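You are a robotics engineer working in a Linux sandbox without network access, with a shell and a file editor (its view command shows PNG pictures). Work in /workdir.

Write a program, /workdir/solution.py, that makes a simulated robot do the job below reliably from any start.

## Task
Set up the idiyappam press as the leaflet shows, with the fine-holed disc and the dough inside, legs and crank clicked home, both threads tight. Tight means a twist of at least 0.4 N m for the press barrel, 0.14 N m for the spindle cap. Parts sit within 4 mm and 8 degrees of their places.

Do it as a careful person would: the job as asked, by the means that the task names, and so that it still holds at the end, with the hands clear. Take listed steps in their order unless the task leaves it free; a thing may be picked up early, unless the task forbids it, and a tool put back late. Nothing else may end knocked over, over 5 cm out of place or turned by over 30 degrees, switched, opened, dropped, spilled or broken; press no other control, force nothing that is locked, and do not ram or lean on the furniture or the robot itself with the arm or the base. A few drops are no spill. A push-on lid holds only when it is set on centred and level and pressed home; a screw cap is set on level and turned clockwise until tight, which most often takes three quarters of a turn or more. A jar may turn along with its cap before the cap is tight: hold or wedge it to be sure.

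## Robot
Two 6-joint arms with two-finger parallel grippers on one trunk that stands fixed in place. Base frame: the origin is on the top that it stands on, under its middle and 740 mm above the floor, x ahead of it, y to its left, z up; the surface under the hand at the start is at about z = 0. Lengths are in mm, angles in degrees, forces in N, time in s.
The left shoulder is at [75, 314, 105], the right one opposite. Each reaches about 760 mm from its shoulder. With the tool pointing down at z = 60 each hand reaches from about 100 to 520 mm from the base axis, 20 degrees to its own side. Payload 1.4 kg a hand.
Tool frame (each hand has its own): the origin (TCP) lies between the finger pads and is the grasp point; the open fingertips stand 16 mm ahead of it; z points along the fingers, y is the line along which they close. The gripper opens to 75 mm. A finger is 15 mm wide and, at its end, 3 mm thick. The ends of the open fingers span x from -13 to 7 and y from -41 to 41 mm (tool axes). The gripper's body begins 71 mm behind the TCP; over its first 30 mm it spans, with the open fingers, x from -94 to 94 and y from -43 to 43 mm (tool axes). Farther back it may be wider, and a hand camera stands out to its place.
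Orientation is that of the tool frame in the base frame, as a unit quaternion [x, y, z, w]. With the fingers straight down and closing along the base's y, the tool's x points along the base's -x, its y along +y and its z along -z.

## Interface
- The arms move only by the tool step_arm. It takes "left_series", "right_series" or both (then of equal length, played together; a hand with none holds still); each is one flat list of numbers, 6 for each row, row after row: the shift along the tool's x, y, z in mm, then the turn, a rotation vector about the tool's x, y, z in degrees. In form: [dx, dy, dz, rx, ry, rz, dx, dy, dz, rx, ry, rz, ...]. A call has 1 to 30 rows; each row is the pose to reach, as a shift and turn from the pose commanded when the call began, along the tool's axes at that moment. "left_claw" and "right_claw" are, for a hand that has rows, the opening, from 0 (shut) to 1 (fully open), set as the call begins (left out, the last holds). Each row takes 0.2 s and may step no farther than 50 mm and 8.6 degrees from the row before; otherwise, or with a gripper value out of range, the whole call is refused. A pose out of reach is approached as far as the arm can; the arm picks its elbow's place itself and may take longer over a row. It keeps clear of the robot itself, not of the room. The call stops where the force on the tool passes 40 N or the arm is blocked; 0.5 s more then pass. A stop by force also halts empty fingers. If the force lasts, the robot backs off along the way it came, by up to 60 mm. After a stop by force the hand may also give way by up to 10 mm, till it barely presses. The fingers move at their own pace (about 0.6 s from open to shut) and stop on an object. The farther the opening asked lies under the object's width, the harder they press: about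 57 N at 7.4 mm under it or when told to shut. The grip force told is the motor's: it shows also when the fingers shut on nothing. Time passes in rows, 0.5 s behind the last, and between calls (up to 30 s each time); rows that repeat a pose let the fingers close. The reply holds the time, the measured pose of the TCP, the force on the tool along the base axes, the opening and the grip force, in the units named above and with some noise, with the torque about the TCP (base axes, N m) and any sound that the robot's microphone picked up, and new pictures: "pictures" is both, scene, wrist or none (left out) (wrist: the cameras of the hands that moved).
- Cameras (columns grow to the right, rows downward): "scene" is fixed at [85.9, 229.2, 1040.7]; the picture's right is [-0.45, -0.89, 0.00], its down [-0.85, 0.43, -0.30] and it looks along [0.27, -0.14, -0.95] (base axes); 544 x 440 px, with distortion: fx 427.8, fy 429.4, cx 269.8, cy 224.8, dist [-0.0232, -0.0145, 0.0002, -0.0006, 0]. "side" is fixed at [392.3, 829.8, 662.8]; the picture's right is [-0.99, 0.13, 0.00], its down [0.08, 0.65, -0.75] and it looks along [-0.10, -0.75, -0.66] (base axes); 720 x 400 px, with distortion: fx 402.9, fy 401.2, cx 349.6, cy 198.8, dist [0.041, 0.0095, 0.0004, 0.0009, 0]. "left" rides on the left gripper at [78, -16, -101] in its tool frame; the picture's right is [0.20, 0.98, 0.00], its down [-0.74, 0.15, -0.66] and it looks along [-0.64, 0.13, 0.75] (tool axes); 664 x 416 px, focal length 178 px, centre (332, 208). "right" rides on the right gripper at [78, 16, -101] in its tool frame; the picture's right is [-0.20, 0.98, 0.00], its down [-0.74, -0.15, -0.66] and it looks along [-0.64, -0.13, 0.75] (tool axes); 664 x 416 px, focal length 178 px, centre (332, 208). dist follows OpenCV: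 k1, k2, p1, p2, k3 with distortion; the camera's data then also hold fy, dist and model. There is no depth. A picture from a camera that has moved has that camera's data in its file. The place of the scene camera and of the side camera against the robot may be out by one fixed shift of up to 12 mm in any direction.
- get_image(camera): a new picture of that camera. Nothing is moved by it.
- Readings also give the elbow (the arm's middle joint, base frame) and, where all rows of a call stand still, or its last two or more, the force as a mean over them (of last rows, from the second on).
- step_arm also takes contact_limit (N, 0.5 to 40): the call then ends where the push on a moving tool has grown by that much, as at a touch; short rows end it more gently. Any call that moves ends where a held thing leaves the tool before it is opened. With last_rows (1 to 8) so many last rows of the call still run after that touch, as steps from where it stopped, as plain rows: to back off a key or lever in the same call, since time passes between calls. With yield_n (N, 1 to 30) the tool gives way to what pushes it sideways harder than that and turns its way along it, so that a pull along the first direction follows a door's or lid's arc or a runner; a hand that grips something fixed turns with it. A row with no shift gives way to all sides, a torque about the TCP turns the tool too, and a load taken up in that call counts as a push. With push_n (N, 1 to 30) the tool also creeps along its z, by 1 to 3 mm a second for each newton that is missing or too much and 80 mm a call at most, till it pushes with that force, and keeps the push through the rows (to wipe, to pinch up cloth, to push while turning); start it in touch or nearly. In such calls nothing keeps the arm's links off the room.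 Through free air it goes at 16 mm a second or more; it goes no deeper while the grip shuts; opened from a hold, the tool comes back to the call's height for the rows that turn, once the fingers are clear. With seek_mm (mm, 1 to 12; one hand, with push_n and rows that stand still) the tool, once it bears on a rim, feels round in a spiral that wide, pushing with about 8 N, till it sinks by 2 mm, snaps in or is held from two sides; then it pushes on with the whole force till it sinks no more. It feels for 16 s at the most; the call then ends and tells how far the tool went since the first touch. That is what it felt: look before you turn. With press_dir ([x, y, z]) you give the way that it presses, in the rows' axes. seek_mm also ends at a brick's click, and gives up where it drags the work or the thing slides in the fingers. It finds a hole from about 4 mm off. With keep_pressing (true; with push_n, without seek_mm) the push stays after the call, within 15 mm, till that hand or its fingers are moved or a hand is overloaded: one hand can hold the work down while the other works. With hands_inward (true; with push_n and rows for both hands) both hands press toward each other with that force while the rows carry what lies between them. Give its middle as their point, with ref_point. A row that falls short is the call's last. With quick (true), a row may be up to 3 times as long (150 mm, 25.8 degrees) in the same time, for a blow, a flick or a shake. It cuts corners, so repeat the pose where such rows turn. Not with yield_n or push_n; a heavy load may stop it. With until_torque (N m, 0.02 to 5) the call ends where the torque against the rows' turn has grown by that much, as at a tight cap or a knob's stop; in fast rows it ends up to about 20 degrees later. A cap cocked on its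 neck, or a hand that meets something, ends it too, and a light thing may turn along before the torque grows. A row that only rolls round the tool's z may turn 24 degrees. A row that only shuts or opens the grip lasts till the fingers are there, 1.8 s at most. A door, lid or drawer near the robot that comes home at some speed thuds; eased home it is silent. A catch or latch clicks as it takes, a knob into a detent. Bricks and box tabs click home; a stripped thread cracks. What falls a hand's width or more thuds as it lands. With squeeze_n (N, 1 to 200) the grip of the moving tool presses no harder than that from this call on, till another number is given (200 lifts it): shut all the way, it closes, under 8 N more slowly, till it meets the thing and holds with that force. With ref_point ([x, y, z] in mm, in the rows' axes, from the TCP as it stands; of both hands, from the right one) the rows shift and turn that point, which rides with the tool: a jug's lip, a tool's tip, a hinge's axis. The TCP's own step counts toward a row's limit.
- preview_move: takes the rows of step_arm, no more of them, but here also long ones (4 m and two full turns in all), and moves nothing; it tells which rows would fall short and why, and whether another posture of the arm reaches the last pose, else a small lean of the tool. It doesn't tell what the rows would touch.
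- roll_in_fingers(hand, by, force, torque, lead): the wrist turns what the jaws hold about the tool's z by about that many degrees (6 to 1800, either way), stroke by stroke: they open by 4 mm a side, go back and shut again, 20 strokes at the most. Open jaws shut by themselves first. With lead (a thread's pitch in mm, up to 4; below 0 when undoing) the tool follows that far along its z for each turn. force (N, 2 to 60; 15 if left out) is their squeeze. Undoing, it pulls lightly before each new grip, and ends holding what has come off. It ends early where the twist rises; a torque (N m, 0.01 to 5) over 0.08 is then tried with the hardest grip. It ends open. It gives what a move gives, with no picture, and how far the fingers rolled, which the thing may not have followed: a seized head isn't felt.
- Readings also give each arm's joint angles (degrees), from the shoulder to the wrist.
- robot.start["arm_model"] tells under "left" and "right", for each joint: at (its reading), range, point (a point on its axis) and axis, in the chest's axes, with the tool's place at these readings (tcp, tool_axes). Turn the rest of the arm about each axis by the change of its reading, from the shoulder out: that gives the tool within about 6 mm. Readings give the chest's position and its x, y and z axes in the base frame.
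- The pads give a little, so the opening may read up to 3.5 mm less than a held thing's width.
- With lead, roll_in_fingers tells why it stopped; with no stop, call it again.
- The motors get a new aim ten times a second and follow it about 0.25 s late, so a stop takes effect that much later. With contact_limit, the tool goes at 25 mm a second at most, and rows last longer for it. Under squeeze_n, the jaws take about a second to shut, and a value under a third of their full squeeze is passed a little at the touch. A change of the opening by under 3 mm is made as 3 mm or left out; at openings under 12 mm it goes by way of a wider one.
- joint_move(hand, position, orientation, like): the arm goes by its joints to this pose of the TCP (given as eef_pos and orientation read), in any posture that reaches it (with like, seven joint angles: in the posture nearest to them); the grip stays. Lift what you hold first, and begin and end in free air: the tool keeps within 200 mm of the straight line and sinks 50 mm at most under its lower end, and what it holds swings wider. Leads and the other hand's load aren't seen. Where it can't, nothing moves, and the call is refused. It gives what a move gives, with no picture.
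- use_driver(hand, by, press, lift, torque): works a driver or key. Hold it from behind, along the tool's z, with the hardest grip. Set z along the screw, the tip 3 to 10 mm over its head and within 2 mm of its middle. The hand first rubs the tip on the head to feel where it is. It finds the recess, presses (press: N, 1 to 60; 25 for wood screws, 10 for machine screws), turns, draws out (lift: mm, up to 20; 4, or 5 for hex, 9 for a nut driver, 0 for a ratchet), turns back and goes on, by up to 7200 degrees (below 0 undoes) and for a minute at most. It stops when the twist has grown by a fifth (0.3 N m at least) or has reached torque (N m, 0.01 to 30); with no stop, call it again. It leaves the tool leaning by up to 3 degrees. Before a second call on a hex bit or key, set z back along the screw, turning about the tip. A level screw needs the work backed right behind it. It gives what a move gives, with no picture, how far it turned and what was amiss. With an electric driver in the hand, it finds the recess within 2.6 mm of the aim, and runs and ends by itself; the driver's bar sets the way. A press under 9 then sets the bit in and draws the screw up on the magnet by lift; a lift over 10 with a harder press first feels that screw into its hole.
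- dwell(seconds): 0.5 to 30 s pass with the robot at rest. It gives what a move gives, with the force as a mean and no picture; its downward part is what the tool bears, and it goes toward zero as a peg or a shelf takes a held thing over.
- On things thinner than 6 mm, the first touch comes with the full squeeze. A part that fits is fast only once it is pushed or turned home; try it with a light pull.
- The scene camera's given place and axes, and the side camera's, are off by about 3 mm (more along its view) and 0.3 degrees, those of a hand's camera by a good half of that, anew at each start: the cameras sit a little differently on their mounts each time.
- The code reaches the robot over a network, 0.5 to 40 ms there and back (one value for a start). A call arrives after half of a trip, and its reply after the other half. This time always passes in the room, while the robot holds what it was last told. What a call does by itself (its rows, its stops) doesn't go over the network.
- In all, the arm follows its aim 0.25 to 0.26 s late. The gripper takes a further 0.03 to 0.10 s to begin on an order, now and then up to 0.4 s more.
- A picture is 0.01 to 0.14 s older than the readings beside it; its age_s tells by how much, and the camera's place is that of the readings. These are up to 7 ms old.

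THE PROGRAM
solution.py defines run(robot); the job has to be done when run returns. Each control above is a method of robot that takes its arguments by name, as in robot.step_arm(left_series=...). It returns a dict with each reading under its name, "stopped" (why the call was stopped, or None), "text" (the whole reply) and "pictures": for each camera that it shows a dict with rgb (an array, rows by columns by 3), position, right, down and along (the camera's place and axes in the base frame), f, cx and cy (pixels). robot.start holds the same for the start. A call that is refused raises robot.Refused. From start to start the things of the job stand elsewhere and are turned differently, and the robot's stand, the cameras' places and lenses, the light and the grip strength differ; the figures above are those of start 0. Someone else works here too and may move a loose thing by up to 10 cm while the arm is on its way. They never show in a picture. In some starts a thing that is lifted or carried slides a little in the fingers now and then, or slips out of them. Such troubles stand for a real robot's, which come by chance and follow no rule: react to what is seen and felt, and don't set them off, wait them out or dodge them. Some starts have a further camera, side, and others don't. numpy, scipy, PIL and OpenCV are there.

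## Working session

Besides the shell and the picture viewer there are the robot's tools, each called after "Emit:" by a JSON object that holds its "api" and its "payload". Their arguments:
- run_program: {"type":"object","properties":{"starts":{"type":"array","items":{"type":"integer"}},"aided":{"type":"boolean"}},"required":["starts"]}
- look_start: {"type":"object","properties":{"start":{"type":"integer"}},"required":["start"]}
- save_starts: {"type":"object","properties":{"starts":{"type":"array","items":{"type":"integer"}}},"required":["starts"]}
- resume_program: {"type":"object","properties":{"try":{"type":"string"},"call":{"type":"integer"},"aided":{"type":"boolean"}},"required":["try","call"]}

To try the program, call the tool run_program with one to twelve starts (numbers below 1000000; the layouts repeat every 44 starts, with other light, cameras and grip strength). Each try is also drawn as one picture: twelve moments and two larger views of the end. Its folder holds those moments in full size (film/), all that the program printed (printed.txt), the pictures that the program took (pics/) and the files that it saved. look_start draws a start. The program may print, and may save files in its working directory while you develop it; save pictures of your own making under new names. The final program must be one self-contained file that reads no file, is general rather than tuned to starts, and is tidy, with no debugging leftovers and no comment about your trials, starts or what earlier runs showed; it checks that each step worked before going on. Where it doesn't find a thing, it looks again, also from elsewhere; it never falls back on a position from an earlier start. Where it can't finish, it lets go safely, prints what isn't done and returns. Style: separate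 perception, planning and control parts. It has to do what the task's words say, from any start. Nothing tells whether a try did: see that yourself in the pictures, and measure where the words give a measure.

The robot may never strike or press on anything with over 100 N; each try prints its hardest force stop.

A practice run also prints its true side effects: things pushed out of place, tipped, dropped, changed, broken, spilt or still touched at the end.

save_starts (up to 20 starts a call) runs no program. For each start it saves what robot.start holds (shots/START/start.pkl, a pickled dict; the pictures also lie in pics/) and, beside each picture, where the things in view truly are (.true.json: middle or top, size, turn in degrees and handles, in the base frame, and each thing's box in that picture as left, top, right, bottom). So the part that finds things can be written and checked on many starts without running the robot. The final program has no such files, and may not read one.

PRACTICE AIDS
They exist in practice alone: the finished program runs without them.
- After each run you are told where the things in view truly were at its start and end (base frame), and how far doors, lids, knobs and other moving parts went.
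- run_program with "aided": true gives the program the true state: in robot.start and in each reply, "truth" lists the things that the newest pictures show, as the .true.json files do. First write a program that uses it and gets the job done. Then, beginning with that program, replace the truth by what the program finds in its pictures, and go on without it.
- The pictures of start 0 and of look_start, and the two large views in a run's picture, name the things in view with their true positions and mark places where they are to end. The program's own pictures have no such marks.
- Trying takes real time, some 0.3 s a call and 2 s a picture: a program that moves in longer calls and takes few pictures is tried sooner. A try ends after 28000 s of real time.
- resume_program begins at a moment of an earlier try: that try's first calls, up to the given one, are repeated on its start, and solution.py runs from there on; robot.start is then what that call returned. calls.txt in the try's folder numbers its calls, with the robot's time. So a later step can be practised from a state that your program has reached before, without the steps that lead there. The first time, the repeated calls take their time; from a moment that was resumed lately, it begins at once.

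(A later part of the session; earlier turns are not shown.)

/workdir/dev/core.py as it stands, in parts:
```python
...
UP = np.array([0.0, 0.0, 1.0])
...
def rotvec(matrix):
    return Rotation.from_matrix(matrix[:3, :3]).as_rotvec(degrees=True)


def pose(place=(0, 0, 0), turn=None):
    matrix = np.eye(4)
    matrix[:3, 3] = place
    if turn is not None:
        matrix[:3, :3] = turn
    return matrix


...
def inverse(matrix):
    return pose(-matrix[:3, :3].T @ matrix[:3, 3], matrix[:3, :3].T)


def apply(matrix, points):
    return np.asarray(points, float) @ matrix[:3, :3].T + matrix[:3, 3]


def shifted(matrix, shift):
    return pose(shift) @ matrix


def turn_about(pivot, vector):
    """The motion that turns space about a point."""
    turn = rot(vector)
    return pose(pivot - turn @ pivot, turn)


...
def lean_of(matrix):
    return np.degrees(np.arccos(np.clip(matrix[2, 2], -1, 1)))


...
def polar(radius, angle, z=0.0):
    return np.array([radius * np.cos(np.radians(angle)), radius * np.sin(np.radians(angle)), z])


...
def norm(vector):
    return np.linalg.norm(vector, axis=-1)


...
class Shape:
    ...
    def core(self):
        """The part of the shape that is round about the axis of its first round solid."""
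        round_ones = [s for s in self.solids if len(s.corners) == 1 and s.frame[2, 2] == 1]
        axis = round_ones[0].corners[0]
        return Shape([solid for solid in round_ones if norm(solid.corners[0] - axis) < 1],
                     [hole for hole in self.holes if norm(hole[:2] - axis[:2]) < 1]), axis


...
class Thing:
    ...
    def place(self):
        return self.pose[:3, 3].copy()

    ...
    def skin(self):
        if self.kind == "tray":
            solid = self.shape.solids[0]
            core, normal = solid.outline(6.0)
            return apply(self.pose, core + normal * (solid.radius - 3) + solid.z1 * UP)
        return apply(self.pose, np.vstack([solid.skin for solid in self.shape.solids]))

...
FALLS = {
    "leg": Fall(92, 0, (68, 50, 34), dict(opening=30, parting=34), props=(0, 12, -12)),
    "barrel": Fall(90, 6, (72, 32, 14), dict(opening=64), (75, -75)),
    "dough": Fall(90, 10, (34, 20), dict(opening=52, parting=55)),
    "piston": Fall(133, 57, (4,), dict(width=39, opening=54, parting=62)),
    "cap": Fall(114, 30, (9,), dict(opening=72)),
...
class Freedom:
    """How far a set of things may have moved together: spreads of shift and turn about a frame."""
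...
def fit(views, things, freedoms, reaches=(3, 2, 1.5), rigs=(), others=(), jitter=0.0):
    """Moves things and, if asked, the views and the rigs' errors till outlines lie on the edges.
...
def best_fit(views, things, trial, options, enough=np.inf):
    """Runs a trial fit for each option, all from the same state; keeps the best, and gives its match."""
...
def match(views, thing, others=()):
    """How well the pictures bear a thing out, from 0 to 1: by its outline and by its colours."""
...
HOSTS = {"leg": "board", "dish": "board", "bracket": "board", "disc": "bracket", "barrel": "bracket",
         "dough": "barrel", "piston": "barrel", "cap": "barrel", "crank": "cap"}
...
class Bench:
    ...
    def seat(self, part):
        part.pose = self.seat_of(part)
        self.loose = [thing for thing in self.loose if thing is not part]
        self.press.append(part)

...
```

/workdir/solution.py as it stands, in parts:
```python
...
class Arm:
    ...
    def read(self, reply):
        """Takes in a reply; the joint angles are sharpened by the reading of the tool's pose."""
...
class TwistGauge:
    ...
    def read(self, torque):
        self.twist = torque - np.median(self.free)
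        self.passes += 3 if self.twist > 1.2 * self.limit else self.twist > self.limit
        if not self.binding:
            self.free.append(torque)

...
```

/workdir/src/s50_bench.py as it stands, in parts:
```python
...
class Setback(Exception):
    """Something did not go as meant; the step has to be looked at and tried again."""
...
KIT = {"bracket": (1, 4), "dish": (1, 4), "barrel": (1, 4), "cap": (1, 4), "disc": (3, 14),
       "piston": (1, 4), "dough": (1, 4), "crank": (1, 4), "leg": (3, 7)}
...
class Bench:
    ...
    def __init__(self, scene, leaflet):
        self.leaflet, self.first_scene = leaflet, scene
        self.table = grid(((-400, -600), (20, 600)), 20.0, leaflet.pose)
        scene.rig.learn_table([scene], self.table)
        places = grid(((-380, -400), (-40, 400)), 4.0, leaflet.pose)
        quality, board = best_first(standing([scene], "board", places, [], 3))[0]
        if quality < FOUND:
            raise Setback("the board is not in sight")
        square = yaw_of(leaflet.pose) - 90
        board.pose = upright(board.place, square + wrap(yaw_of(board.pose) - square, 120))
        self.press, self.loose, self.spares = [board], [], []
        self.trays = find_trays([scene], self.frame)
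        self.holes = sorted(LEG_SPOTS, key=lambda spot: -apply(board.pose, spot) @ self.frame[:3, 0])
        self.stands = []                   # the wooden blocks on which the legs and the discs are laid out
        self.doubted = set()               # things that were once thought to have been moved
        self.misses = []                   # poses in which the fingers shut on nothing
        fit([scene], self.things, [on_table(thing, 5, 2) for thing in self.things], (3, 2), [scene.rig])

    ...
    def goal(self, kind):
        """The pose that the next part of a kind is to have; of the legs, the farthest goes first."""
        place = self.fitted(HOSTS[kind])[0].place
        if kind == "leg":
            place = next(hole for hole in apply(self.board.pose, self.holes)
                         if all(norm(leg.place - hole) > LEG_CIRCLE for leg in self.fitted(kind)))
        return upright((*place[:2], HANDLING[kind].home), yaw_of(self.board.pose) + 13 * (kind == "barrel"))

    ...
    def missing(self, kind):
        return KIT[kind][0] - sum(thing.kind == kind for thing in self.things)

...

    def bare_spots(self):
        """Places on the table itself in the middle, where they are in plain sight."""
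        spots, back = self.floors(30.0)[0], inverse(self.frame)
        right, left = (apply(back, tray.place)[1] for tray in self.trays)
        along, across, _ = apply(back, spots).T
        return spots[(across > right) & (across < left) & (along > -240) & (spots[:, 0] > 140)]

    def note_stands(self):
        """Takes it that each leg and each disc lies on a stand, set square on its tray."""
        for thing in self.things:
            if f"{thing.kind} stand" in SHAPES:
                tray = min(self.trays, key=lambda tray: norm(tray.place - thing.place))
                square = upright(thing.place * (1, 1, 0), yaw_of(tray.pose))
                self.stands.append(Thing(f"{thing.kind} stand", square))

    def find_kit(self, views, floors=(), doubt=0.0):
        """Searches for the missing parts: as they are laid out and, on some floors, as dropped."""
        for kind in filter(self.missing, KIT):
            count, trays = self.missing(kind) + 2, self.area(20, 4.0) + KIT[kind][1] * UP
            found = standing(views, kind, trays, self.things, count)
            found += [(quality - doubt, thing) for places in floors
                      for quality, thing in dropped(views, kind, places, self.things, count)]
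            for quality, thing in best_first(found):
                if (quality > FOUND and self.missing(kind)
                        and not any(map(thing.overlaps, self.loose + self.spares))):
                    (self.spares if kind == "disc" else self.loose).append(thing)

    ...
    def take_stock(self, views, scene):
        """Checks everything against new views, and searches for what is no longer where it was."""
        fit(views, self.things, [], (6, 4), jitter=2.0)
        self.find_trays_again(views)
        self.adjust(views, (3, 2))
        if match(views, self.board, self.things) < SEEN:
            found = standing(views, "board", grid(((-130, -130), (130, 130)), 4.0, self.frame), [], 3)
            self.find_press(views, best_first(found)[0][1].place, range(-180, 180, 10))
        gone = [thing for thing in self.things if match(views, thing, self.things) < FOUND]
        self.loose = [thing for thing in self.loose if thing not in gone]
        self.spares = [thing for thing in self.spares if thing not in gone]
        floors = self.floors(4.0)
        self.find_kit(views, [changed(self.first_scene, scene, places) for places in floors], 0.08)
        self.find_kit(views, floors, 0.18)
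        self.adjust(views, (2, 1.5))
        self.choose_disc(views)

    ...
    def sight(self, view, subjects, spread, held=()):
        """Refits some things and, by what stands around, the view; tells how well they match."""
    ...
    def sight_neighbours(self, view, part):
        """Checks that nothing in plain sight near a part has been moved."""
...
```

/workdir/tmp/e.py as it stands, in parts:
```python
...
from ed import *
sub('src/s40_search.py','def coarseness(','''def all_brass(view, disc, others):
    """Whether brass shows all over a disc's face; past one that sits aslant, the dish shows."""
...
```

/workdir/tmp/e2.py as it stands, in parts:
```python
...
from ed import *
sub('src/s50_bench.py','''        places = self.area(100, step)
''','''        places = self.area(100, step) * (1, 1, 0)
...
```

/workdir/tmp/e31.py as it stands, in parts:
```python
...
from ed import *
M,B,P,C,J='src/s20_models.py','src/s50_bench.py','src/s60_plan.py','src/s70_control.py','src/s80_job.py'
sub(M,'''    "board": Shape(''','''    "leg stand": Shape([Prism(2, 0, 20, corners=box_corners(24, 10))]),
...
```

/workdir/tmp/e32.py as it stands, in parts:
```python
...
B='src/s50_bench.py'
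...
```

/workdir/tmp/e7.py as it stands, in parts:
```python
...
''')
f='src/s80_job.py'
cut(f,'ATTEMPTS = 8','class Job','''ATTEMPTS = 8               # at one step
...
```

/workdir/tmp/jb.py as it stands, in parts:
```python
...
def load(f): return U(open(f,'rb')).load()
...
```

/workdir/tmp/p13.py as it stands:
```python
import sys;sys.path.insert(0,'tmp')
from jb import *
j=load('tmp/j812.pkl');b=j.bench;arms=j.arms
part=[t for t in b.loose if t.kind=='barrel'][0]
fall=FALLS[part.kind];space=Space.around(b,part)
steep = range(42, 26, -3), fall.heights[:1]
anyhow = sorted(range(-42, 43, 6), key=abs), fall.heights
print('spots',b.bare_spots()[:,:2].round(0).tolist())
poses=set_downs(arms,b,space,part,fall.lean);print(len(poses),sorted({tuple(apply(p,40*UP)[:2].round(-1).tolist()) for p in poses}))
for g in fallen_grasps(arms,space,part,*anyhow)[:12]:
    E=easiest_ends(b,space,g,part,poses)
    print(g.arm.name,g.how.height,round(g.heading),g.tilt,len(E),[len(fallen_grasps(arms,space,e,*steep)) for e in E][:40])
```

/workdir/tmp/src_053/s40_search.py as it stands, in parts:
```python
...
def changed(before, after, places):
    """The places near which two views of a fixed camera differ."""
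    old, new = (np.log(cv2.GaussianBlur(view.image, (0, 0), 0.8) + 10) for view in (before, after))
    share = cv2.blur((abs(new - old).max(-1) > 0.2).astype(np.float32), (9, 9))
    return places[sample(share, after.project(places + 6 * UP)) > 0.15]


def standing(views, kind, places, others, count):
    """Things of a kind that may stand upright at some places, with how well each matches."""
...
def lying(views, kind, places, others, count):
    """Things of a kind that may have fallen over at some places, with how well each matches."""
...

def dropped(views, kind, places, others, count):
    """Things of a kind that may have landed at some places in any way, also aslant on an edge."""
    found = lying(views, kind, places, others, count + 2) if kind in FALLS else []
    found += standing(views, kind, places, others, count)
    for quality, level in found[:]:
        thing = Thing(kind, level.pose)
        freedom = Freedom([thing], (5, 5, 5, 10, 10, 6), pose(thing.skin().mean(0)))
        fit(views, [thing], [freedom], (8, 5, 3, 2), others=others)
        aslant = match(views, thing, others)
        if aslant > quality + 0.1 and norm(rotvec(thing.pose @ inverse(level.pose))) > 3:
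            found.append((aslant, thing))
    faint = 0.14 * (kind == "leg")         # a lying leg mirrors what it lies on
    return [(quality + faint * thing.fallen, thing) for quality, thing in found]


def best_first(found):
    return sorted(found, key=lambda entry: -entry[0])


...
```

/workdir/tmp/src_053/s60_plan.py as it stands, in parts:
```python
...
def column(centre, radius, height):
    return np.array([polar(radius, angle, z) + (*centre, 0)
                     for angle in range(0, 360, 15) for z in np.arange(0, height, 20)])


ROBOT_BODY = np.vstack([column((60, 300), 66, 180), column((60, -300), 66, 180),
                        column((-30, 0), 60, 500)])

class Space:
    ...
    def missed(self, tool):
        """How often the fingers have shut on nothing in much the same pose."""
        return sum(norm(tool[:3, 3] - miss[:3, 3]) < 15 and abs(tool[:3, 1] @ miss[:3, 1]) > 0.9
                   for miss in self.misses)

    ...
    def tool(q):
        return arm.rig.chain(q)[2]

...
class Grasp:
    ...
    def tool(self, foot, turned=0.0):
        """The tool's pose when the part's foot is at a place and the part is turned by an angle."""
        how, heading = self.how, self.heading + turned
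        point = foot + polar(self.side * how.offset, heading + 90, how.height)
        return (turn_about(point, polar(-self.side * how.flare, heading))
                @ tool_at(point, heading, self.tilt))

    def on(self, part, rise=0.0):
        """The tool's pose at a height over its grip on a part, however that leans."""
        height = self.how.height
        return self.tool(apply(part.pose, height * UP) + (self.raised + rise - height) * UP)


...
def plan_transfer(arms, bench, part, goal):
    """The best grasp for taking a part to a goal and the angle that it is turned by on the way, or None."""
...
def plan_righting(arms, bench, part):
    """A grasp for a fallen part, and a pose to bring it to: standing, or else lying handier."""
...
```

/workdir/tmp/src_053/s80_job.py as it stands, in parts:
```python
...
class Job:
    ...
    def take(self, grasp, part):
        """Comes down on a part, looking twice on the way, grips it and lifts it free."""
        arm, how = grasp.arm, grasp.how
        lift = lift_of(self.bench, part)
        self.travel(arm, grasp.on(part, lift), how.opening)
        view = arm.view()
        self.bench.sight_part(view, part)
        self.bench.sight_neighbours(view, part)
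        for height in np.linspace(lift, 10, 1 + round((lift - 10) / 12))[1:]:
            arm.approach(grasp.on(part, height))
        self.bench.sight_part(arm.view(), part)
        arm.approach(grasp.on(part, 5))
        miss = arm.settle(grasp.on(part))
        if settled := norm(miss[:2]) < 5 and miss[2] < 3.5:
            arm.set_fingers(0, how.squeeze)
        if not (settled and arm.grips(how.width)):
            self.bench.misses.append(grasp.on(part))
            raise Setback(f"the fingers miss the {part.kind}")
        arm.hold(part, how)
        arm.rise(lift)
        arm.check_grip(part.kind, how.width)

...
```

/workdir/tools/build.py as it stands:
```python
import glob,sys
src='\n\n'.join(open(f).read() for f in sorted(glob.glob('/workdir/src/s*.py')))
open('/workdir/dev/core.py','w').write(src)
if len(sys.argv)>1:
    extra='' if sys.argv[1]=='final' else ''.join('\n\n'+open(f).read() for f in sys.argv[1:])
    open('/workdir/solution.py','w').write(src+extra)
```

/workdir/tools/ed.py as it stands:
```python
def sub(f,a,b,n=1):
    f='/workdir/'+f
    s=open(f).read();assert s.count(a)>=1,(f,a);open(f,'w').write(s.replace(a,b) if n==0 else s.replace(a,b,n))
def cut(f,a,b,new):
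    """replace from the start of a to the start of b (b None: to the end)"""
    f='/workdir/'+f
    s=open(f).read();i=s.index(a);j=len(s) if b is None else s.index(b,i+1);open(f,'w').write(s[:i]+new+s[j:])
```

```bash
cd /workdir; export OMP_NUM_THREADS=1; cp -r src tmp/src_055; cat > tmp/e3.py <<'E'
import sys;sys.path.insert(0,'tools')
from ed import *
P='src/s60_plan.py';B='src/s50_bench.py';S='src/s40_search.py';J='src/s80_job.py'
sub(P,'''ROBOT_BODY = np.vstack([column((60, 300), 66, 180), column((60, -300), 66, 180),
                        column((-30, 0), 60, 500)])''','''ROBOT_BODY = np.vstack([column((-30, 0), 60, 500)] + [column((60, y), *size) for y in (300, -300)
                                                      for size in ((66, 180), (86, 60))])''')
sub(P,'''        """How often the fingers have shut on nothing in much the same pose."""
        return sum(norm(tool[:3, 3] - miss[:3, 3]) < 15 and abs(tool[:3, 1] @ miss[:3, 1]) > 0.9
                   for miss in self.misses)''','''        """How often a grasp has failed in this pose; one in a like pose counts in part."""
        return sum(max(0.0, 1 - norm(rotvec(tool @ inverse(miss))) / 30) for miss in self.misses
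                   if norm(tool[:3, 3] - miss[:3, 3]) < 15)''')
sub(P,'''        """The tool's pose at a height over its grip on a part, however that leans."""
        height = self.how.height
        return self.tool(apply(part.pose, height * UP) + (self.raised + rise - height) * UP)''','''        """The tool's pose at a height over its grip on a part; it leans with one that stands aslant."""
        point = apply(part.pose, self.how.height * UP) + (self.raised + rise) * UP
        lean = np.degrees(np.cross(UP, part.pose[:3, 2])) * (not part.fallen)
        return turn_about(point, lean) @ self.tool(point - self.how.height * UP)''')
sub(B,'''        self.misses = []                   # poses in which the fingers shut on nothing''','''        self.misses = []                   # poses of the tool in which a grasp has failed''')
cut(B,'''    def bare_spots(self):''','''    def note_stands''','''    def bare_spots(self):
        """Places on the table and on the trays that are in plain sight."""
        spots, back = np.vstack(self.floors(34.0)[:2]), inverse(self.frame)
        right, left = (apply(back, tray.place)[1] for tray in self.trays)
        along, across, _ = apply(back, spots).T
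        return spots[(across > right - 30) & (across < left + 30) & (along > -240) & (spots[:, 0] > 140)]

''')
sub(B,'''    def find_kit(self, views, floors=(), doubt=0.0):
        """Searches for the missing parts: as they are laid out and, on some floors, as dropped."""''','''    def find_kit(self, views, floors=(), doubt=0.0, guesses=()):
        """Searches for the missing parts: as they are laid out, as guessed and, on floors, as dropped."""''')
sub(B,'''            found += [(quality - doubt, thing) for places in floors''','''            found += [(match(views, thing, self.things), thing) for thing in guesses if thing.kind == kind]
            found += [(quality - doubt, thing) for places in floors''')
sub(B,'''        self.loose = [thing for thing in self.loose if thing not in gone]
        self.spares = [thing for thing in self.spares if thing not in gone]
        floors = self.floors(4.0)
        self.find_kit(views, [changed(self.first_scene, scene, places) for places in floors], 0.08)''','''        unsure = [thing for thing in self.loose if lean_of(thing.pose) > 2]
        self.loose = [thing for thing in self.loose if thing not in gone + unsure]
        self.spares = [thing for thing in self.spares if thing not in gone]
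        floors = self.floors(4.0)
        self.find_kit(views, [changed(self.first_scene, scene, places) for places in floors], 0.08, unsure)''')
cut(S,'''def dropped(''','''def best_first''','''def aslant(views, level, others, leans):
    """A thing refitted with its lean set free, from some guesses of that, and how well it matches."""
    thing, middle = Thing(level.kind, level.pose), level.skin().mean(0)

    def trial(lean):
        thing.pose = shifted(turn_about(middle, lean) @ thing.pose, 0.3 * norm(lean) * UP)
        freedom = Freedom([thing], (5, 5, 5, 10, 10, 6), pose(middle))
        fit(views, [thing], [freedom], (8, 5, 3, 2), others=others)
        return match(views, thing, others)

    return best_fit(views, [thing], trial, [np.zeros(3), *leans]), thing


def dropped(views, kind, places, others, count):
    """Things of a kind that may have landed at some places in any way, also aslant on an edge."""
    found = lying(views, kind, places, others, count + 2) if kind in FALLS else []
    found += standing(views, kind, places, others, count)
    for quality, level in found[:]:
        leans = [polar(14, angle) for angle in range(0, 360, 60) if quality > 0.25 and not level.fallen]
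        better, thing = aslant(views, level, others, leans)
        if better > quality + 0.1 and norm(rotvec(thing.pose @ inverse(level.pose))) > 3:
            found.append((better, thing))
    faint = 0.14 * (kind == "leg")         # a lying leg mirrors what it lies on
    return [(quality + faint * thing.fallen, thing) for quality, thing in found]


''')
sub(J,'''        self.bench.sight_neighbours(view, part)
''','''        self.bench.sight_neighbours(view, part)
        self.bench.misses.append(grasp.on(part))       # till the fingers are known to hold
''')
sub(J,'''            self.bench.misses.append(grasp.on(part))
            raise Setback(f"the fingers miss the {part.kind}")
''','''            raise Setback(f"the fingers miss the {part.kind}")
        self.bench.misses.pop()
''')
E
python tmp/e3.py; python tools/build.py; python tmp/p13.py | cut -c1-300 | tail -13; cat > tmp/p14.py <<'E'
import sys;sys.path.insert(0,'tmp')
from jb import *
for d,n,k in (('055_start817',491,9),('055_start814',316,6),('055_start806',150,0),('055_start812',308,6)):
    j=load(f'runs/{d}/step{k}.pkl')[1]
    b,V,T,S=load(f'runs/{d}/stock{n}.pkl');j.bench=b;b.misses=[];t0=time.process_time()
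    b.take_stock(V,S);t1=time.process_time()
    print(d,'cpu',round(t1-t0),[k for k in KIT if b.missing(k)])
    for t in b.loose:
        if lean_of(t.pose)>2:
            t1=time.process_time()
            print('  ',t.kind,t.place,round(lean_of(t.pose)),t.pose[:3,0],round(match(V,t,b.things),2))
            try:
                g,e=plan_righting(j.arms,b,t) if t.fallen else plan_transfer(j.arms,b,t,b.goal(t.kind))
                print('     ',g.arm.name,g.how.height,round(g.heading),g.tilt,(e.place,round(lean_of(e.pose))) if t.fallen else e,'cpu',round(time.process_time()-t1))
            except Setback as e: print(e)
E
python tmp/p14.py
```

```text
156 [(220.0, 110.0), (220.0, 140.0), (220.0, 180.0), (230.0, 90.0), (230.0, 100.0), (230.0, 110.0), (230.0, 120.0), (230.0, 130.0), (230.0, 140.0), (230.0, 150.0), (230.0, 160.0), (230.0, 170.0), (230.0, 180.0), (230.0, 190.0), (230.0, 200.0), (240.0, 110.0), (240.0, 140.0), (240.0, 180.0), (250.0, 
right 14 41 0 11 [11, 3, 0, 12, 0, 24, 0, 24, 6, 24, 0]
right 14 41 6 23 [12, 12, 12, 12, 11, 12, 7, 12, 1, 0, 3, 6, 6, 0, 0, 0, 0, 0, 0, 0, 24, 0, 0]
right 14 41 12 36 [11, 12, 11, 12, 9, 12, 12, 12, 12, 12, 2, 4, 6, 6, 7, 11, 12, 12, 12, 12, 1, 1, 0, 0, 3, 6, 6, 5, 0, 0, 0, 0, 0, 0, 0, 0]
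right 14 41 18 41 [11, 12, 11, 8, 12, 9, 12, 12, 12, 12, 12, 2, 4, 3, 6, 6, 5, 7, 12, 12, 0, 12, 0, 1, 1, 0, 0, 0, 6, 6, 0, 0, 0, 0, 0, 0, 0, 0, 11, 12]
right 14 41 24 44 [11, 12, 11, 8, 6, 12, 9, 12, 12, 12, 12, 12, 2, 4, 3, 2, 6, 6, 5, 12, 12, 0, 0, 0, 1, 1, 1, 0, 0, 0, 6, 6, 0, 0, 0, 0, 0, 0, 0, 6]
right 32 41 6 17 [12, 0, 0, 12, 0, 11, 12, 3, 1, 0, 6, 0, 0, 0, 24, 12, 24]
right 32 41 12 30 [12, 11, 0, 12, 12, 12, 12, 4, 6, 7, 0, 11, 12, 0, 12, 12, 1, 0, 0, 3, 12, 6, 0, 0, 0, 0, 1, 0, 0, 0]
right 14 41 30 46 [11, 12, 11, 8, 6, 12, 12, 9, 12, 12, 12, 12, 2, 4, 3, 2, 6, 6, 5, 12, 12, 0, 0, 0, 1, 1, 1, 0, 0, 0, 6, 6, 0, 0, 0, 0, 0, 0, 0, 0]
right 32 41 18 41 [11, 12, 11, 0, 8, 12, 9, 12, 12, 12, 12, 12, 12, 2, 4, 6, 6, 5, 7, 0, 11, 12, 12, 12, 12, 0, 1, 1, 12, 0, 0, 3, 6, 0, 6, 0, 0, 0, 0, 0]
right 72 41 24 36 [11, 12, 11, 12, 9, 12, 0, 12, 12, 12, 12, 2, 4, 0, 6, 6, 7, 0, 11, 12, 12, 12, 12, 1, 1, 0, 3, 0, 6, 6, 0, 0, 0, 5, 6, 0]
right 32 41 24 44 [11, 12, 11, 0, 8, 12, 9, 12, 12, 12, 12, 12, 12, 6, 2, 4, 3, 6, 6, 5, 7, 12, 12, 0, 12, 0, 1, 1, 0, 1, 0, 0, 0, 6, 6, 6, 0, 0, 0, 0]
right 72 41 30 47 [11, 12, 11, 8, 12, 9, 12, 12, 0, 12, 12, 12, 12, 0, 2, 4, 3, 6, 6, 5, 7, 0, 11, 12, 12, 12, 12, 0, 12, 0, 1, 1, 0, 0, 3, 6, 6, 0, 0, 0]
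055_start817 cpu 50 []
   cap [413.19  32.62  13.67] 20 [ 1.   -0.01  0.03] 0.61
      left 11.5 -37 19.0 9.296270887932508 cpu 0
055_start814 cpu 102 []
   barrel [172.68 120.52  24.  ] 90 [ 0.95 -0.17 -0.26] 0.68
      right 72 80 42 (array([174.22,  -0.6 ,   2.51]), 6) cpu 2
   dough [284.61 -57.71  28.93] 97 [-0.07  0.12 -0.99] 0.71
      right 34 -29 -33 (array([365.91, 250.82,   3.87]), 10) cpu 2
055_start806 cpu 39 []
   leg [214.63  28.35   9.9 ] 92 [ 0.02 -0.03 -1.  ] 0.52
      left 68 -58 33 (array([391.98,  75.6 ,   7.  ]), 0) cpu 0
055_start812 cpu 197 ['barrel']
```

```bash
cd /workdir; python tools/build.py dev/wrap.py dev/drop.py
```

```text
(no output)
```

Emit:
{"api": "run_program", "payload": {"starts": [806,812,814,817,824,829,833,838], "aided": true}}

```text
start 806: the program ran to its end; ended at 1553 s after 875 calls; force stops 0; side effects: none; picture: runs/056_start806/film.png
truly, at the start (base frame, mm): round press board middle [332.0, 94.0, 10.0], turned -102.0 degrees; noodle dish middle [321.0, 458.0, 14.0], turned -90.0 degrees; three-cornered bracket middle [326.0, 305.0, 15.0], turned -90.0 degrees; fine-holed disc middle [230.0, -181.0, 16.0], turned -96.0 degrees; rice dough roll middle [329.0, -103.0, 31.0], turned -96.0 degrees; brass piston middle [316.0, -180.0, 16.0], turned -96.0 degrees; press leg middle [459.0, 478.0, 54.0], turned -90.0 degrees; press leg middle [459.0, 423.0, 54.0], turned -90.0 degrees; press leg middle [459.0, 368.0, 54.0], turned -90.0 degrees; press barrel middle [411.0, -136.0, 44.0], turned -96.0 degrees; spindle cap middle [399.0, -249.0, 39.0], turned -96.0 degrees; press crank middle [305.0, -287.0, 23.0], turned -96.0 degrees; dark tray middle [318.0, -210.0, 7.0], turned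 -96.0 degrees; slotted disc middle [222.0, -261.0, 16.0], turned -96.0 degrees; dark tray middle [361.0, 373.0, 10.0], turned -90.0 degrees; star-holed disc middle [238.0, -102.0, 16.0], turned -96.0 degrees
truly, at the end (base frame, mm): round press board middle [331.0, 95.0, 10.0], turned -107.0 degrees; noodle dish middle [331.0, 97.0, 30.0], turned -165.0 degrees; three-cornered bracket middle [346.0, 91.0, 101.0], turned -107.0 degrees; fine-holed disc middle [331.0, 96.0, 97.0], turned -68.0 degrees; rice dough roll middle [331.0, 96.0, 126.0], turned -78.0 degrees; brass piston middle [331.0, 95.0, 165.0], turned -72.0 degrees; press leg middle [317.0, 155.0, 54.0], turned -150.0 degrees; press leg middle [391.0, 77.0, 54.0], turned -145.0 degrees; press leg middle [286.0, 53.0, 54.0], turned 75.0 degrees; press barrel middle [324.0, 75.0, 139.0], turned -110.0 degrees; spindle cap middle [331.0, 95.0, 204.0], turned -45.0 degrees; press crank middle [324.0, 69.0, 246.0], turned -106.0 degrees; slotted disc middle [222.0, -261.0, 16.0], turned -96.0 degrees; dark tray middle [361.0, 373.0, 10.0], turned -90.0 degrees
DROP 61 leg [466.3 255.   89.2]
Setback (set in leg 1): dropped on purpose
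TIPPED 92 press leg [412.0, 250.0, 12.0] 92
Setback (set in leg 3): the leg had to be put down and must be taken anew
TIPPED 201 press leg [206.0, 40.0, 8.0] 92
Setback (set in the dish): the dish sits off its place
DROP 602 piston [ 316.7 -187.9   54.9]
Setback (set in the piston): dropped on purpose
SLID? 675 cap [ 0.7 -0.1 -7.4] 1
SLID? 679 cap [ 3.  -0.9 -8.7] 2
The press is set up.

start 812: the program ran to its end; ended at 1551 s after 826 calls; force stops 0; side effects: none; picture: runs/056_start812/film.png
truly, at the start (base frame, mm): round press board middle [283.0, -85.0, 10.0], turned -92.0 degrees; noodle dish middle [228.0, 266.0, 14.0], turned -81.0 degrees; three-cornered bracket middle [258.0, 116.0, 15.0], turned -81.0 degrees; fine-holed disc middle [204.0, -333.0, 16.0], turned -86.0 degrees; rice dough roll middle [288.0, -239.0, 31.0], turned -86.0 degrees; brass piston middle [289.0, -317.0, 16.0], turned -86.0 degrees; press leg middle [361.0, 308.0, 54.0], turned -81.0 degrees; press leg middle [370.0, 254.0, 54.0], turned -81.0 degrees; press leg middle [379.0, 200.0, 54.0], turned -81.0 degrees; press barrel middle [375.0, -257.0, 44.0], turned -86.0 degrees; spindle cap middle [383.0, -371.0, 39.0], turned -86.0 degrees; press crank middle [296.0, -424.0, 23.0], turned -86.0 degrees; dark tray middle [296.0, -347.0, 7.0], turned -86.0 degrees; dark tray middle [281.0, 189.0, 10.0], turned -81.0 degrees; star-holed disc middle [199.0, -253.0, 16.0], turned -86.0 degrees; slotted disc middle [210.0, -413.0, 16.0], turned -86.0 degrees
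truly, at the end (base frame, mm): round press board middle [284.0, -87.0, 10.0], turned -93.0 degrees; noodle dish middle [284.0, -87.0, 30.0], turned 169.0 degrees; three-cornered bracket middle [300.0, -89.0, 101.0], turned -94.0 degrees; fine-holed disc middle [284.0, -87.0, 97.0], turned -1.0 degrees; rice dough roll middle [285.0, -87.0, 126.0], turned 44.0 degrees; brass piston middle [285.0, -88.0, 165.0], turned -58.0 degrees; press leg middle [346.0, -91.0, 54.0], turned -138.0 degrees; press leg middle [256.0, -32.0, 54.0], turned -134.0 degrees; press leg middle [250.0, -139.0, 54.0], turned -132.0 degrees; press barrel middle [282.0, -109.0, 139.0], turned -96.0 degrees; spindle cap middle [284.0, -87.0, 204.0], turned -30.0 degrees; press crank middle [283.0, -115.0, 246.0], turned -93.0 degrees; slotted disc middle [210.0, -413.0, 16.0], turned -86.0 degrees; dark tray middle [296.0, -347.0, 7.0], turned -86.0 degrees; star-holed disc middle [199.0, -253.0, 16.0], turned -86.0 degrees
DROP 206 disc [ 204.8 -336.7   99.7]
Setback (set in the disc): dropped on purpose
DROP 447 dough [ 299.7 -239.3  238.4]
Setback (set in the dough): dropped on purpose
TIPPED 479 rice dough roll [343.0, -225.0, 23.0] 90
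Setback (set in the dough): the dough had to be put down and must be taken anew
TIPPED 539 rice dough roll [376.0, -279.0, 31.0] 180
Setback (set in the piston): the piston is not where it was
TIPPED 597 rice dough roll [284.0, -86.0, 126.0] 180
The press is set up.

start 814: the program ran to its end; ended at 1215 s after 709 calls; force stops 0; side effects: none; picture: runs/056_start814/film.png
truly, at the start (base frame, mm): round press board middle [365.0, 75.0, 10.0], turned -81.0 degrees; noodle dish middle [283.0, 448.0, 14.0], turned -99.0 degrees; three-cornered bracket middle [263.0, 296.0, 15.0], turned -99.0 degrees; fine-holed disc middle [259.0, -169.0, 16.0], turned -95.0 degrees; rice dough roll middle [357.0, -90.0, 31.0], turned -95.0 degrees; brass piston middle [345.0, -167.0, 16.0], turned -95.0 degrees; press leg middle [422.0, 445.0, 54.0], turned -99.0 degrees; press leg middle [413.0, 391.0, 54.0], turned -99.0 degrees; press leg middle [404.0, 337.0, 54.0], turned -99.0 degrees; press barrel middle [439.0, -121.0, 44.0], turned -95.0 degrees; spindle cap middle [429.0, -234.0, 39.0], turned -95.0 degrees; press crank middle [335.0, -274.0, 23.0], turned -95.0 degrees; dark tray middle [308.0, 358.0, 10.0], turned -99.0 degrees; dark tray middle [347.0, -197.0, 7.0], turned -95.0 degrees; slotted disc middle [252.0, -249.0, 16.0], turned -95.0 degrees; star-holed disc middle [266.0, -90.0, 16.0], turned -95.0 degrees
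truly, at the end (base frame, mm): round press board middle [364.0, 74.0, 10.0], turned -84.0 degrees; noodle dish middle [365.0, 74.0, 30.0], turned -142.0 degrees; three-cornered bracket middle [379.0, 76.0, 101.0], turned -85.0 degrees; fine-holed disc middle [364.0, 74.0, 97.0], turned -70.0 degrees; rice dough roll middle [365.0, 75.0, 126.0], turned -79.0 degrees; brass piston middle [364.0, 74.0, 165.0], turned -59.0 degrees; press leg middle [338.0, 18.0, 54.0], turned -169.0 degrees; press leg middle [426.0, 80.0, 54.0], turned -147.0 degrees; press leg middle [328.0, 124.0, 54.0], turned -142.0 degrees; press barrel middle [364.0, 53.0, 139.0], turned -90.0 degrees; spindle cap middle [364.0, 74.0, 204.0], turned -55.0 degrees; press crank middle [367.0, 47.0, 246.0], turned -84.0 degrees; dark tray middle [308.0, 358.0, 10.0], turned -99.0 degrees; slotted disc middle [252.0, -249.0, 16.0], turned -95.0 degrees
DROP 61 leg [450.1 200.4  68.9]
Setback (set in leg 1): dropped on purpose
The press is set up.

start 817: the program ran to its end; ended at 1585 s after 869 calls; force stops 0; side effects: none; picture: runs/056_start817/film.png
truly, at the start (base frame, mm): round press board middle [329.0, 159.0, 10.0], turned -102.0 degrees; noodle dish middle [314.0, 523.0, 14.0], turned -89.0 degrees; three-cornered bracket middle [322.0, 370.0, 15.0], turned -89.0 degrees; fine-holed disc middle [259.0, -90.0, 16.0], turned -93.0 degrees; rice dough roll middle [353.0, -6.0, 31.0], turned -93.0 degrees; brass piston middle [344.0, -84.0, 16.0], turned -93.0 degrees; press leg middle [452.0, 545.0, 54.0], turned -89.0 degrees; press leg middle [453.0, 490.0, 54.0], turned -89.0 degrees; press leg middle [453.0, 435.0, 54.0], turned -89.0 degrees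; press barrel middle [437.0, -35.0, 44.0], turned -93.0 degrees; spindle cap middle [431.0, -148.0, 39.0], turned -93.0 degrees; press crank middle [339.0, -191.0, 23.0], turned -93.0 degrees; slotted disc middle [255.0, -170.0, 16.0], turned -93.0 degrees; dark tray middle [348.0, -114.0, 7.0], turned -93.0 degrees; dark tray middle [355.0, 439.0, 10.0], turned -89.0 degrees; star-holed disc middle [263.0, -10.0, 16.0], turned -93.0 degrees
truly, at the end (base frame, mm): round press board middle [327.0, 160.0, 10.0], turned -108.0 degrees; noodle dish middle [328.0, 161.0, 30.0], turned -164.0 degrees; three-cornered bracket middle [342.0, 155.0, 101.0], turned -109.0 degrees; fine-holed disc middle [327.0, 161.0, 97.0], turned -65.0 degrees; rice dough roll middle [327.0, 158.0, 126.0], turned -75.0 degrees; brass piston middle [327.0, 161.0, 165.0], turned -53.0 degrees; press leg middle [281.0, 119.0, 54.0], turned 107.0 degrees; press leg middle [386.0, 141.0, 54.0], turned -132.0 degrees; press leg middle [315.0, 221.0, 54.0], turned -133.0 degrees; press barrel middle [319.0, 141.0, 139.0], turned -112.0 degrees; spindle cap middle [327.0, 160.0, 204.0], turned -85.0 degrees; press crank middle [318.0, 134.0, 246.0], turned -108.0 degrees; dark tray middle [355.0, 439.0, 10.0], turned -89.0 degrees
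DROP 62 leg [490.9 339.   94.8]
Setback (set in leg 1): dropped on purpose
TIPPED 94 press leg [433.0, 336.0, 12.0] 92
DROP 272 barrel [436.5   8.9 138.5]
Setback (set in the barrel): dropped on purpose
TIPPED 304 press barrel [457.0, -56.0, 26.0] 80
Setback (set in the barrel): the barrel had to be put down and must be taken anew
TIPPED 364 press barrel [139.0, -94.0, 19.0] 90
Setback (set in the barrel): the barrel had to be put down and must be taken anew
The press is set up.

start 824: the program ran to its end; ended at 1647 s after 919 calls; force stops 0; side effects: none; picture: runs/056_start824/film.png
truly, at the start (base frame, mm): round press board middle [329.0, 170.0, 10.0], turned -83.0 degrees; noodle dish middle [271.0, 533.0, 14.0], turned -93.0 degrees; three-cornered bracket middle [268.0, 380.0, 15.0], turned -93.0 degrees; fine-holed disc middle [248.0, -96.0, 16.0], turned -90.0 degrees; rice dough roll middle [337.0, -8.0, 31.0], turned -90.0 degrees; brass piston middle [333.0, -86.0, 16.0], turned -90.0 degrees; press leg middle [410.0, 545.0, 54.0], turned -93.0 degrees; press leg middle [407.0, 490.0, 54.0], turned -93.0 degrees; press leg middle [404.0, 436.0, 54.0], turned -93.0 degrees; press barrel middle [423.0, -31.0, 44.0], turned -90.0 degrees; spindle cap middle [423.0, -145.0, 39.0], turned -90.0 degrees; press crank middle [334.0, -193.0, 23.0], turned -90.0 degrees; slotted disc middle [249.0, -176.0, 16.0], turned -90.0 degrees; dark tray middle [306.0, 446.0, 10.0], turned -93.0 degrees; dark tray middle [338.0, -116.0, 7.0], turned -90.0 degrees; star-holed disc middle [248.0, -16.0, 16.0], turned -90.0 degrees
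truly, at the end (base frame, mm): round press board middle [328.0, 169.0, 10.0], turned -88.0 degrees; noodle dish middle [329.0, 170.0, 30.0], turned -156.0 degrees; three-cornered bracket middle [343.0, 169.0, 101.0], turned -89.0 degrees; fine-holed disc middle [327.0, 169.0, 97.0], turned -55.0 degrees; rice dough roll middle [326.0, 169.0, 126.0], turned 164.0 degrees; brass piston middle [327.0, 168.0, 165.0], turned -61.0 degrees; press leg middle [295.0, 221.0, 54.0], turned -152.0 degrees; press leg middle [298.0, 114.0, 54.0], turned -150.0 degrees; press leg middle [389.0, 171.0, 54.0], turned -138.0 degrees; press barrel middle [327.0, 147.0, 139.0], turned -92.0 degrees; spindle cap middle [328.0, 169.0, 204.0], turned -77.0 degrees; press crank middle [329.0, 141.0, 246.0], turned -87.0 degrees; dark tray middle [306.0, 446.0, 10.0], turned -93.0 degrees; slotted disc middle [247.0, -180.0, 16.0], turned -88.0 degrees
DROP 62 leg [402.3 443.2  63.5]
Setback (set in leg 1): dropped on purpose
Setback (set in the bracket): stopped in row 6 (left hand): the held thing left the tool; the commanded pose is now the measured one
DROP 496 dough [364.9  83.4 199.4]
Setback (set in the dough): dropped on purpose
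TIPPED 529 rice dough roll [494.0, 107.0, 19.0] 90
Setback (set in the dough): the dough had to be put down and must be taken anew
TIPPED 591 rice dough roll [146.0, -100.0, 19.0] 90
Setback (set in the dough): the dough had to be put down and must be taken anew
The press is set up.

start 829: the program ran to its end; ended at 1629 s after 871 calls; force stops 0; side effects: none; picture: runs/056_start829/film.png
truly, at the start (base frame, mm): round press board middle [306.0, -115.0, 10.0], turned -82.0 degrees; noodle dish middle [283.0, 250.0, 14.0], turned -95.0 degrees; three-cornered bracket middle [277.0, 97.0, 15.0], turned -95.0 degrees; fine-holed disc middle [253.0, -364.0, 16.0], turned -102.0 degrees; rice dough roll middle [360.0, -298.0, 31.0], turned -102.0 degrees; brass piston middle [338.0, -373.0, 16.0], turned -102.0 degrees; press leg middle [422.0, 259.0, 54.0], turned -95.0 degrees; press leg middle [418.0, 204.0, 54.0], turned -95.0 degrees; press leg middle [414.0, 149.0, 54.0], turned -95.0 degrees; press barrel middle [437.0, -340.0, 44.0], turned -102.0 degrees; spindle cap middle [413.0, -451.0, 39.0], turned -102.0 degrees; press crank middle [315.0, -478.0, 23.0], turned -102.0 degrees; star-holed disc middle [270.0, -286.0, 16.0], turned -102.0 degrees; dark tray middle [336.0, -403.0, 7.0], turned -102.0 degrees; dark tray middle [316.0, 162.0, 10.0], turned -95.0 degrees; slotted disc middle [236.0, -442.0, 16.0], turned -102.0 degrees
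truly, at the end (base frame, mm): round press board middle [306.0, -118.0, 10.0], turned -84.0 degrees; noodle dish middle [306.0, -118.0, 30.0], turned -98.0 degrees; three-cornered bracket middle [322.0, -116.0, 101.0], turned -84.0 degrees; fine-holed disc middle [307.0, -118.0, 97.0], turned -48.0 degrees; rice dough roll middle [308.0, -117.0, 126.0], turned 160.0 degrees; brass piston middle [308.0, -118.0, 165.0], turned -51.0 degrees; press leg middle [270.0, -68.0, 54.0], turned -151.0 degrees; press leg middle [281.0, -175.0, 54.0], turned -147.0 degrees; press leg middle [368.0, -111.0, 54.0], turned -127.0 degrees; press barrel middle [307.0, -139.0, 139.0], turned -89.0 degrees; spindle cap middle [307.0, -118.0, 204.0], turned -43.0 degrees; press crank middle [310.0, -145.0, 246.0], turned -85.0 degrees; slotted disc middle [236.0, -442.0, 16.0], turned -102.0 degrees; dark tray middle [336.0, -403.0, 7.0], turned -102.0 degrees; star-holed disc middle [270.0, -286.0, 16.0], turned -102.0 degrees
DROP 186 bracket [273.3  68.7 144.5]
Setback (set in the bracket): dropped on purpose
TIPPED 217 three-cornered bracket [291.0, 66.0, 18.0] 6
DROP 454 dough [ 374.9 -181.   192.5]
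Setback (set in the dough): dropped on purpose
TIPPED 485 rice dough roll [431.0, -245.0, 19.0] 90
Setback (set in the dough): the dough had to be put down and must be taken anew
TIPPED 546 rice dough roll [315.0, 79.0, 23.0] 90
Setback (set in the dough): the dough had to be put down and must be taken anew
The press is set up.

start 833: the program ran to its end; ended at 1389 s after 773 calls; force stops 0; side effects: none; picture: runs/056_start833/film.png
truly, at the start (base frame, mm): round press board middle [326.0, -156.0, 10.0], turned -89.0 degrees; noodle dish middle [288.0, 224.0, 14.0], turned -108.0 degrees; three-cornered bracket middle [246.0, 76.0, 15.0], turned -108.0 degrees; fine-holed disc middle [231.0, -448.0, 16.0], turned -83.0 degrees; rice dough roll middle [310.0, -350.0, 31.0], turned -83.0 degrees; brass piston middle [314.0, -428.0, 16.0], turned -83.0 degrees; press leg middle [425.0, 201.0, 54.0], turned -108.0 degrees; press leg middle [409.0, 148.0, 54.0], turned -108.0 degrees; press leg middle [392.0, 96.0, 54.0], turned -108.0 degrees; press barrel middle [397.0, -364.0, 44.0], turned -83.0 degrees; spindle cap middle [411.0, -477.0, 39.0], turned -83.0 degrees; press crank middle [327.0, -535.0, 23.0], turned -83.0 degrees; slotted disc middle [241.0, -528.0, 16.0], turned -83.0 degrees; dark tray middle [300.0, 131.0, 10.0], turned -108.0 degrees; dark tray middle [323.0, -457.0, 7.0], turned -83.0 degrees; star-holed disc middle [221.0, -369.0, 16.0], turned -83.0 degrees
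truly, at the end (base frame, mm): round press board middle [326.0, -158.0, 10.0], turned -92.0 degrees; noodle dish middle [328.0, -159.0, 30.0], turned -105.0 degrees; three-cornered bracket middle [341.0, -159.0, 101.0], turned -93.0 degrees; fine-holed disc middle [325.0, -158.0, 97.0], turned -18.0 degrees; rice dough roll middle [325.0, -160.0, 126.0], turned -43.0 degrees; brass piston middle [326.0, -158.0, 165.0], turned -28.0 degrees; press leg middle [297.0, -103.0, 54.0], turned -155.0 degrees; press leg middle [293.0, -211.0, 54.0], turned -152.0 degrees; press leg middle [388.0, -160.0, 54.0], turned -138.0 degrees; press barrel middle [323.0, -180.0, 139.0], turned -96.0 degrees; spindle cap middle [325.0, -159.0, 204.0], turned -29.0 degrees; press crank middle [325.0, -186.0, 246.0], turned -92.0 degrees; slotted disc middle [241.0, -528.0, 16.0], turned -83.0 degrees; star-holed disc middle [221.0, -369.0, 16.0], turned -83.0 degrees; dark tray middle [323.0, -457.0, 7.0], turned -83.0 degrees
Setback (set in the dish): the dish is not where it was
DROP 493 cap [ 409.5 -484.    37.9]
Setback (set in the cap): dropped on purpose
DROP 713 crank [ 391.5 -300.5  189.6]
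Setback (set in the crank): dropped on purpose
TIPPED 745 press crank [387.0, -322.0, 28.0] 9
The press is set up.

start 838: the program ran to its end; ended at 1256 s after 739 calls; force stops 0; side effects: none; picture: runs/056_start838/film.png
truly, at the start (base frame, mm): round press board middle [331.0, 168.0, 10.0], turned -96.0 degrees; noodle dish middle [295.0, 528.0, 14.0], turned -85.0 degrees; three-cornered bracket middle [315.0, 376.0, 15.0], turned -85.0 degrees; fine-holed disc middle [244.0, -91.0, 16.0], turned -84.0 degrees; rice dough roll middle [325.0, 6.0, 31.0], turned -84.0 degrees; brass piston middle [328.0, -73.0, 16.0], turned -84.0 degrees; press leg middle [430.0, 561.0, 54.0], turned -85.0 degrees; press leg middle [435.0, 506.0, 54.0], turned -85.0 degrees; press leg middle [441.0, 451.0, 54.0], turned -85.0 degrees; press barrel middle [412.0, -10.0, 44.0], turned -84.0 degrees; spindle cap middle [423.0, -123.0, 39.0], turned -84.0 degrees; press crank middle [338.0, -179.0, 23.0], turned -84.0 degrees; slotted disc middle [252.0, -171.0, 16.0], turned -84.0 degrees; dark tray middle [335.0, -102.0, 7.0], turned -84.0 degrees; dark tray middle [343.0, 447.0, 10.0], turned -85.0 degrees; star-holed disc middle [236.0, -11.0, 16.0], turned -84.0 degrees
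truly, at the end (base frame, mm): round press board middle [329.0, 166.0, 10.0], turned -98.0 degrees; noodle dish middle [330.0, 167.0, 30.0], turned -158.0 degrees; three-cornered bracket middle [344.0, 163.0, 101.0], turned -98.0 degrees; fine-holed disc middle [328.0, 165.0, 97.0], turned -104.0 degrees; rice dough roll middle [327.0, 166.0, 126.0], turned -61.0 degrees; brass piston middle [328.0, 166.0, 165.0], turned -58.0 degrees; press leg middle [391.0, 157.0, 54.0], turned -161.0 degrees; press leg middle [306.0, 223.0, 54.0], turned -148.0 degrees; press leg middle [291.0, 117.0, 54.0], turned -147.0 degrees; press barrel middle [325.0, 145.0, 139.0], turned -100.0 degrees; spindle cap middle [329.0, 166.0, 204.0], turned -77.0 degrees; press crank middle [325.0, 139.0, 246.0], turned -97.0 degrees; dark tray middle [342.0, 447.0, 10.0], turned -85.0 degrees; slotted disc middle [252.0, -171.0, 16.0], turned -84.0 degrees
DROP 62 leg [424. 555.  56.]
Setback (set in leg 1): dropped on purpose
DROP 247 disc [298.6 -20.1 103.8]
Setback (set in the disc): dropped on purpose
TIPPED 279 fine-holed disc [290.0, -21.0, 6.0] 180
The press is set up.
```

```bash
cd /workdir; export OMP_NUM_THREADS=1; cp -r src tmp/src_056; python tools/build.py; cat > tmp/p15.py <<'E'
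import sys;sys.path.insert(0,'tmp')
from jb import *
seen={}
for f in sorted(glob.glob('runs/0[45]*/step0.pkl'))[::-1]:
    d=f.split('/')[1];s=int(d.split('start')[1])%44
    if s in seen: continue
    try:
        j=load(f)[1];j.bench.leaflet;j.bench.misses
    except Exception: continue
    seen[s]=d
print(len(seen),'layouts; lacking',[s for s in range(44) if s not in seen])
new=core.ROBOT_BODY;old=np.vstack([column((60, 300), 66, 180), column((60, -300), 66, 180),column((-30, 0), 60, 500)])
for s,d in sorted(seen.items()):
    res=[]
    for body in (old,new):
        core.ROBOT_BODY=body;j=load(f'runs/{d}/step0.pkl')[1];B=j.bench;r_=[]
        for k in ['leg']*3+list(HOSTS)[1:]:
            p=min([t for t in B.loose if t.kind==k],key=lambda t:t.place[0])
            if min(norm((p.place-a.kinematics.base)[:2]) for a in j.arms)<330:
                r=plan_transfer(j.arms,B,p,B.goal(k));r_.append((k,r and (r[0].arm.name,round(r[0].heading),float(r[0].tilt),round(r[1]))))
            p.pose=B.goal(k);B.seat(p)
        res.append(r_)
    diff=[(a,b) for a,b in zip(*res) if a!=b or b[1] is None]
    if diff: print(s,d,diff)
E
time python tmp/p15.py
```

```text
26 layouts; lacking [7, 15, 16, 17, 19, 21, 23, 24, 26, 30, 31, 33, 35, 36, 38, 40, 42, 43]
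real	2m56.583s
user	2m55.871s
sys	0m0.183s
```

```bash
cd /workdir; python tools/build.py final; wc -l solution.py; awk 'length>108{print FILENAME": "FNR": "length}' solution.py; python -m pyflakes solution.py 2>&1 | head; python - <<'E'
import ast,re,collections
s=open('solution.py').read();t=ast.parse(s)
names=[n.name for n in ast.walk(t) if isinstance(n,(ast.FunctionDef,ast.ClassDef))]+[x.id for n in t.body if isinstance(n,ast.Assign) for tg in n.targets for x in ast.walk(tg) if isinstance(x,ast.Name)]
print('unused',[n for n in set(names) if len(re.findall(r'\b'+n+r'\b',s))<2])
print([l for l in s.split('\n') if re.search(r'open\(|pickle|truth|start \d|trial run|debug|TODO',l)])
E
sed -n 1,22p solution.py; cp solution.py tmp/final_057.py
```

```text
2371 solution.py
python3.13: No module named pyflakes
unused ['run']
[]
"""Sets up an idiyappam press with a two-armed robot, following the leaflet.

The things are found by fitting the outlines of simple solids to the pictures. The same fit
learns the errors of the cameras and the arms, first from a look round the table and then anew
from a close view before each grip and each insertion. A step counts as done when it has been
seen, heard or felt to be; after a setback the table is looked over again and the step repeated.

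Lengths are in mm, angles in degrees, forces in N; poses are 4x4 matrices in the base frame.
The file is laid out as geometry, models of the things, perception, planning, control, the job.
"""
import collections
import contextlib
import copy
import functools
import itertools
from dataclasses import dataclass, field, replace

import cv2
import numpy as np
from scipy.spatial import ConvexHull
from scipy.spatial.transform import Rotation
```

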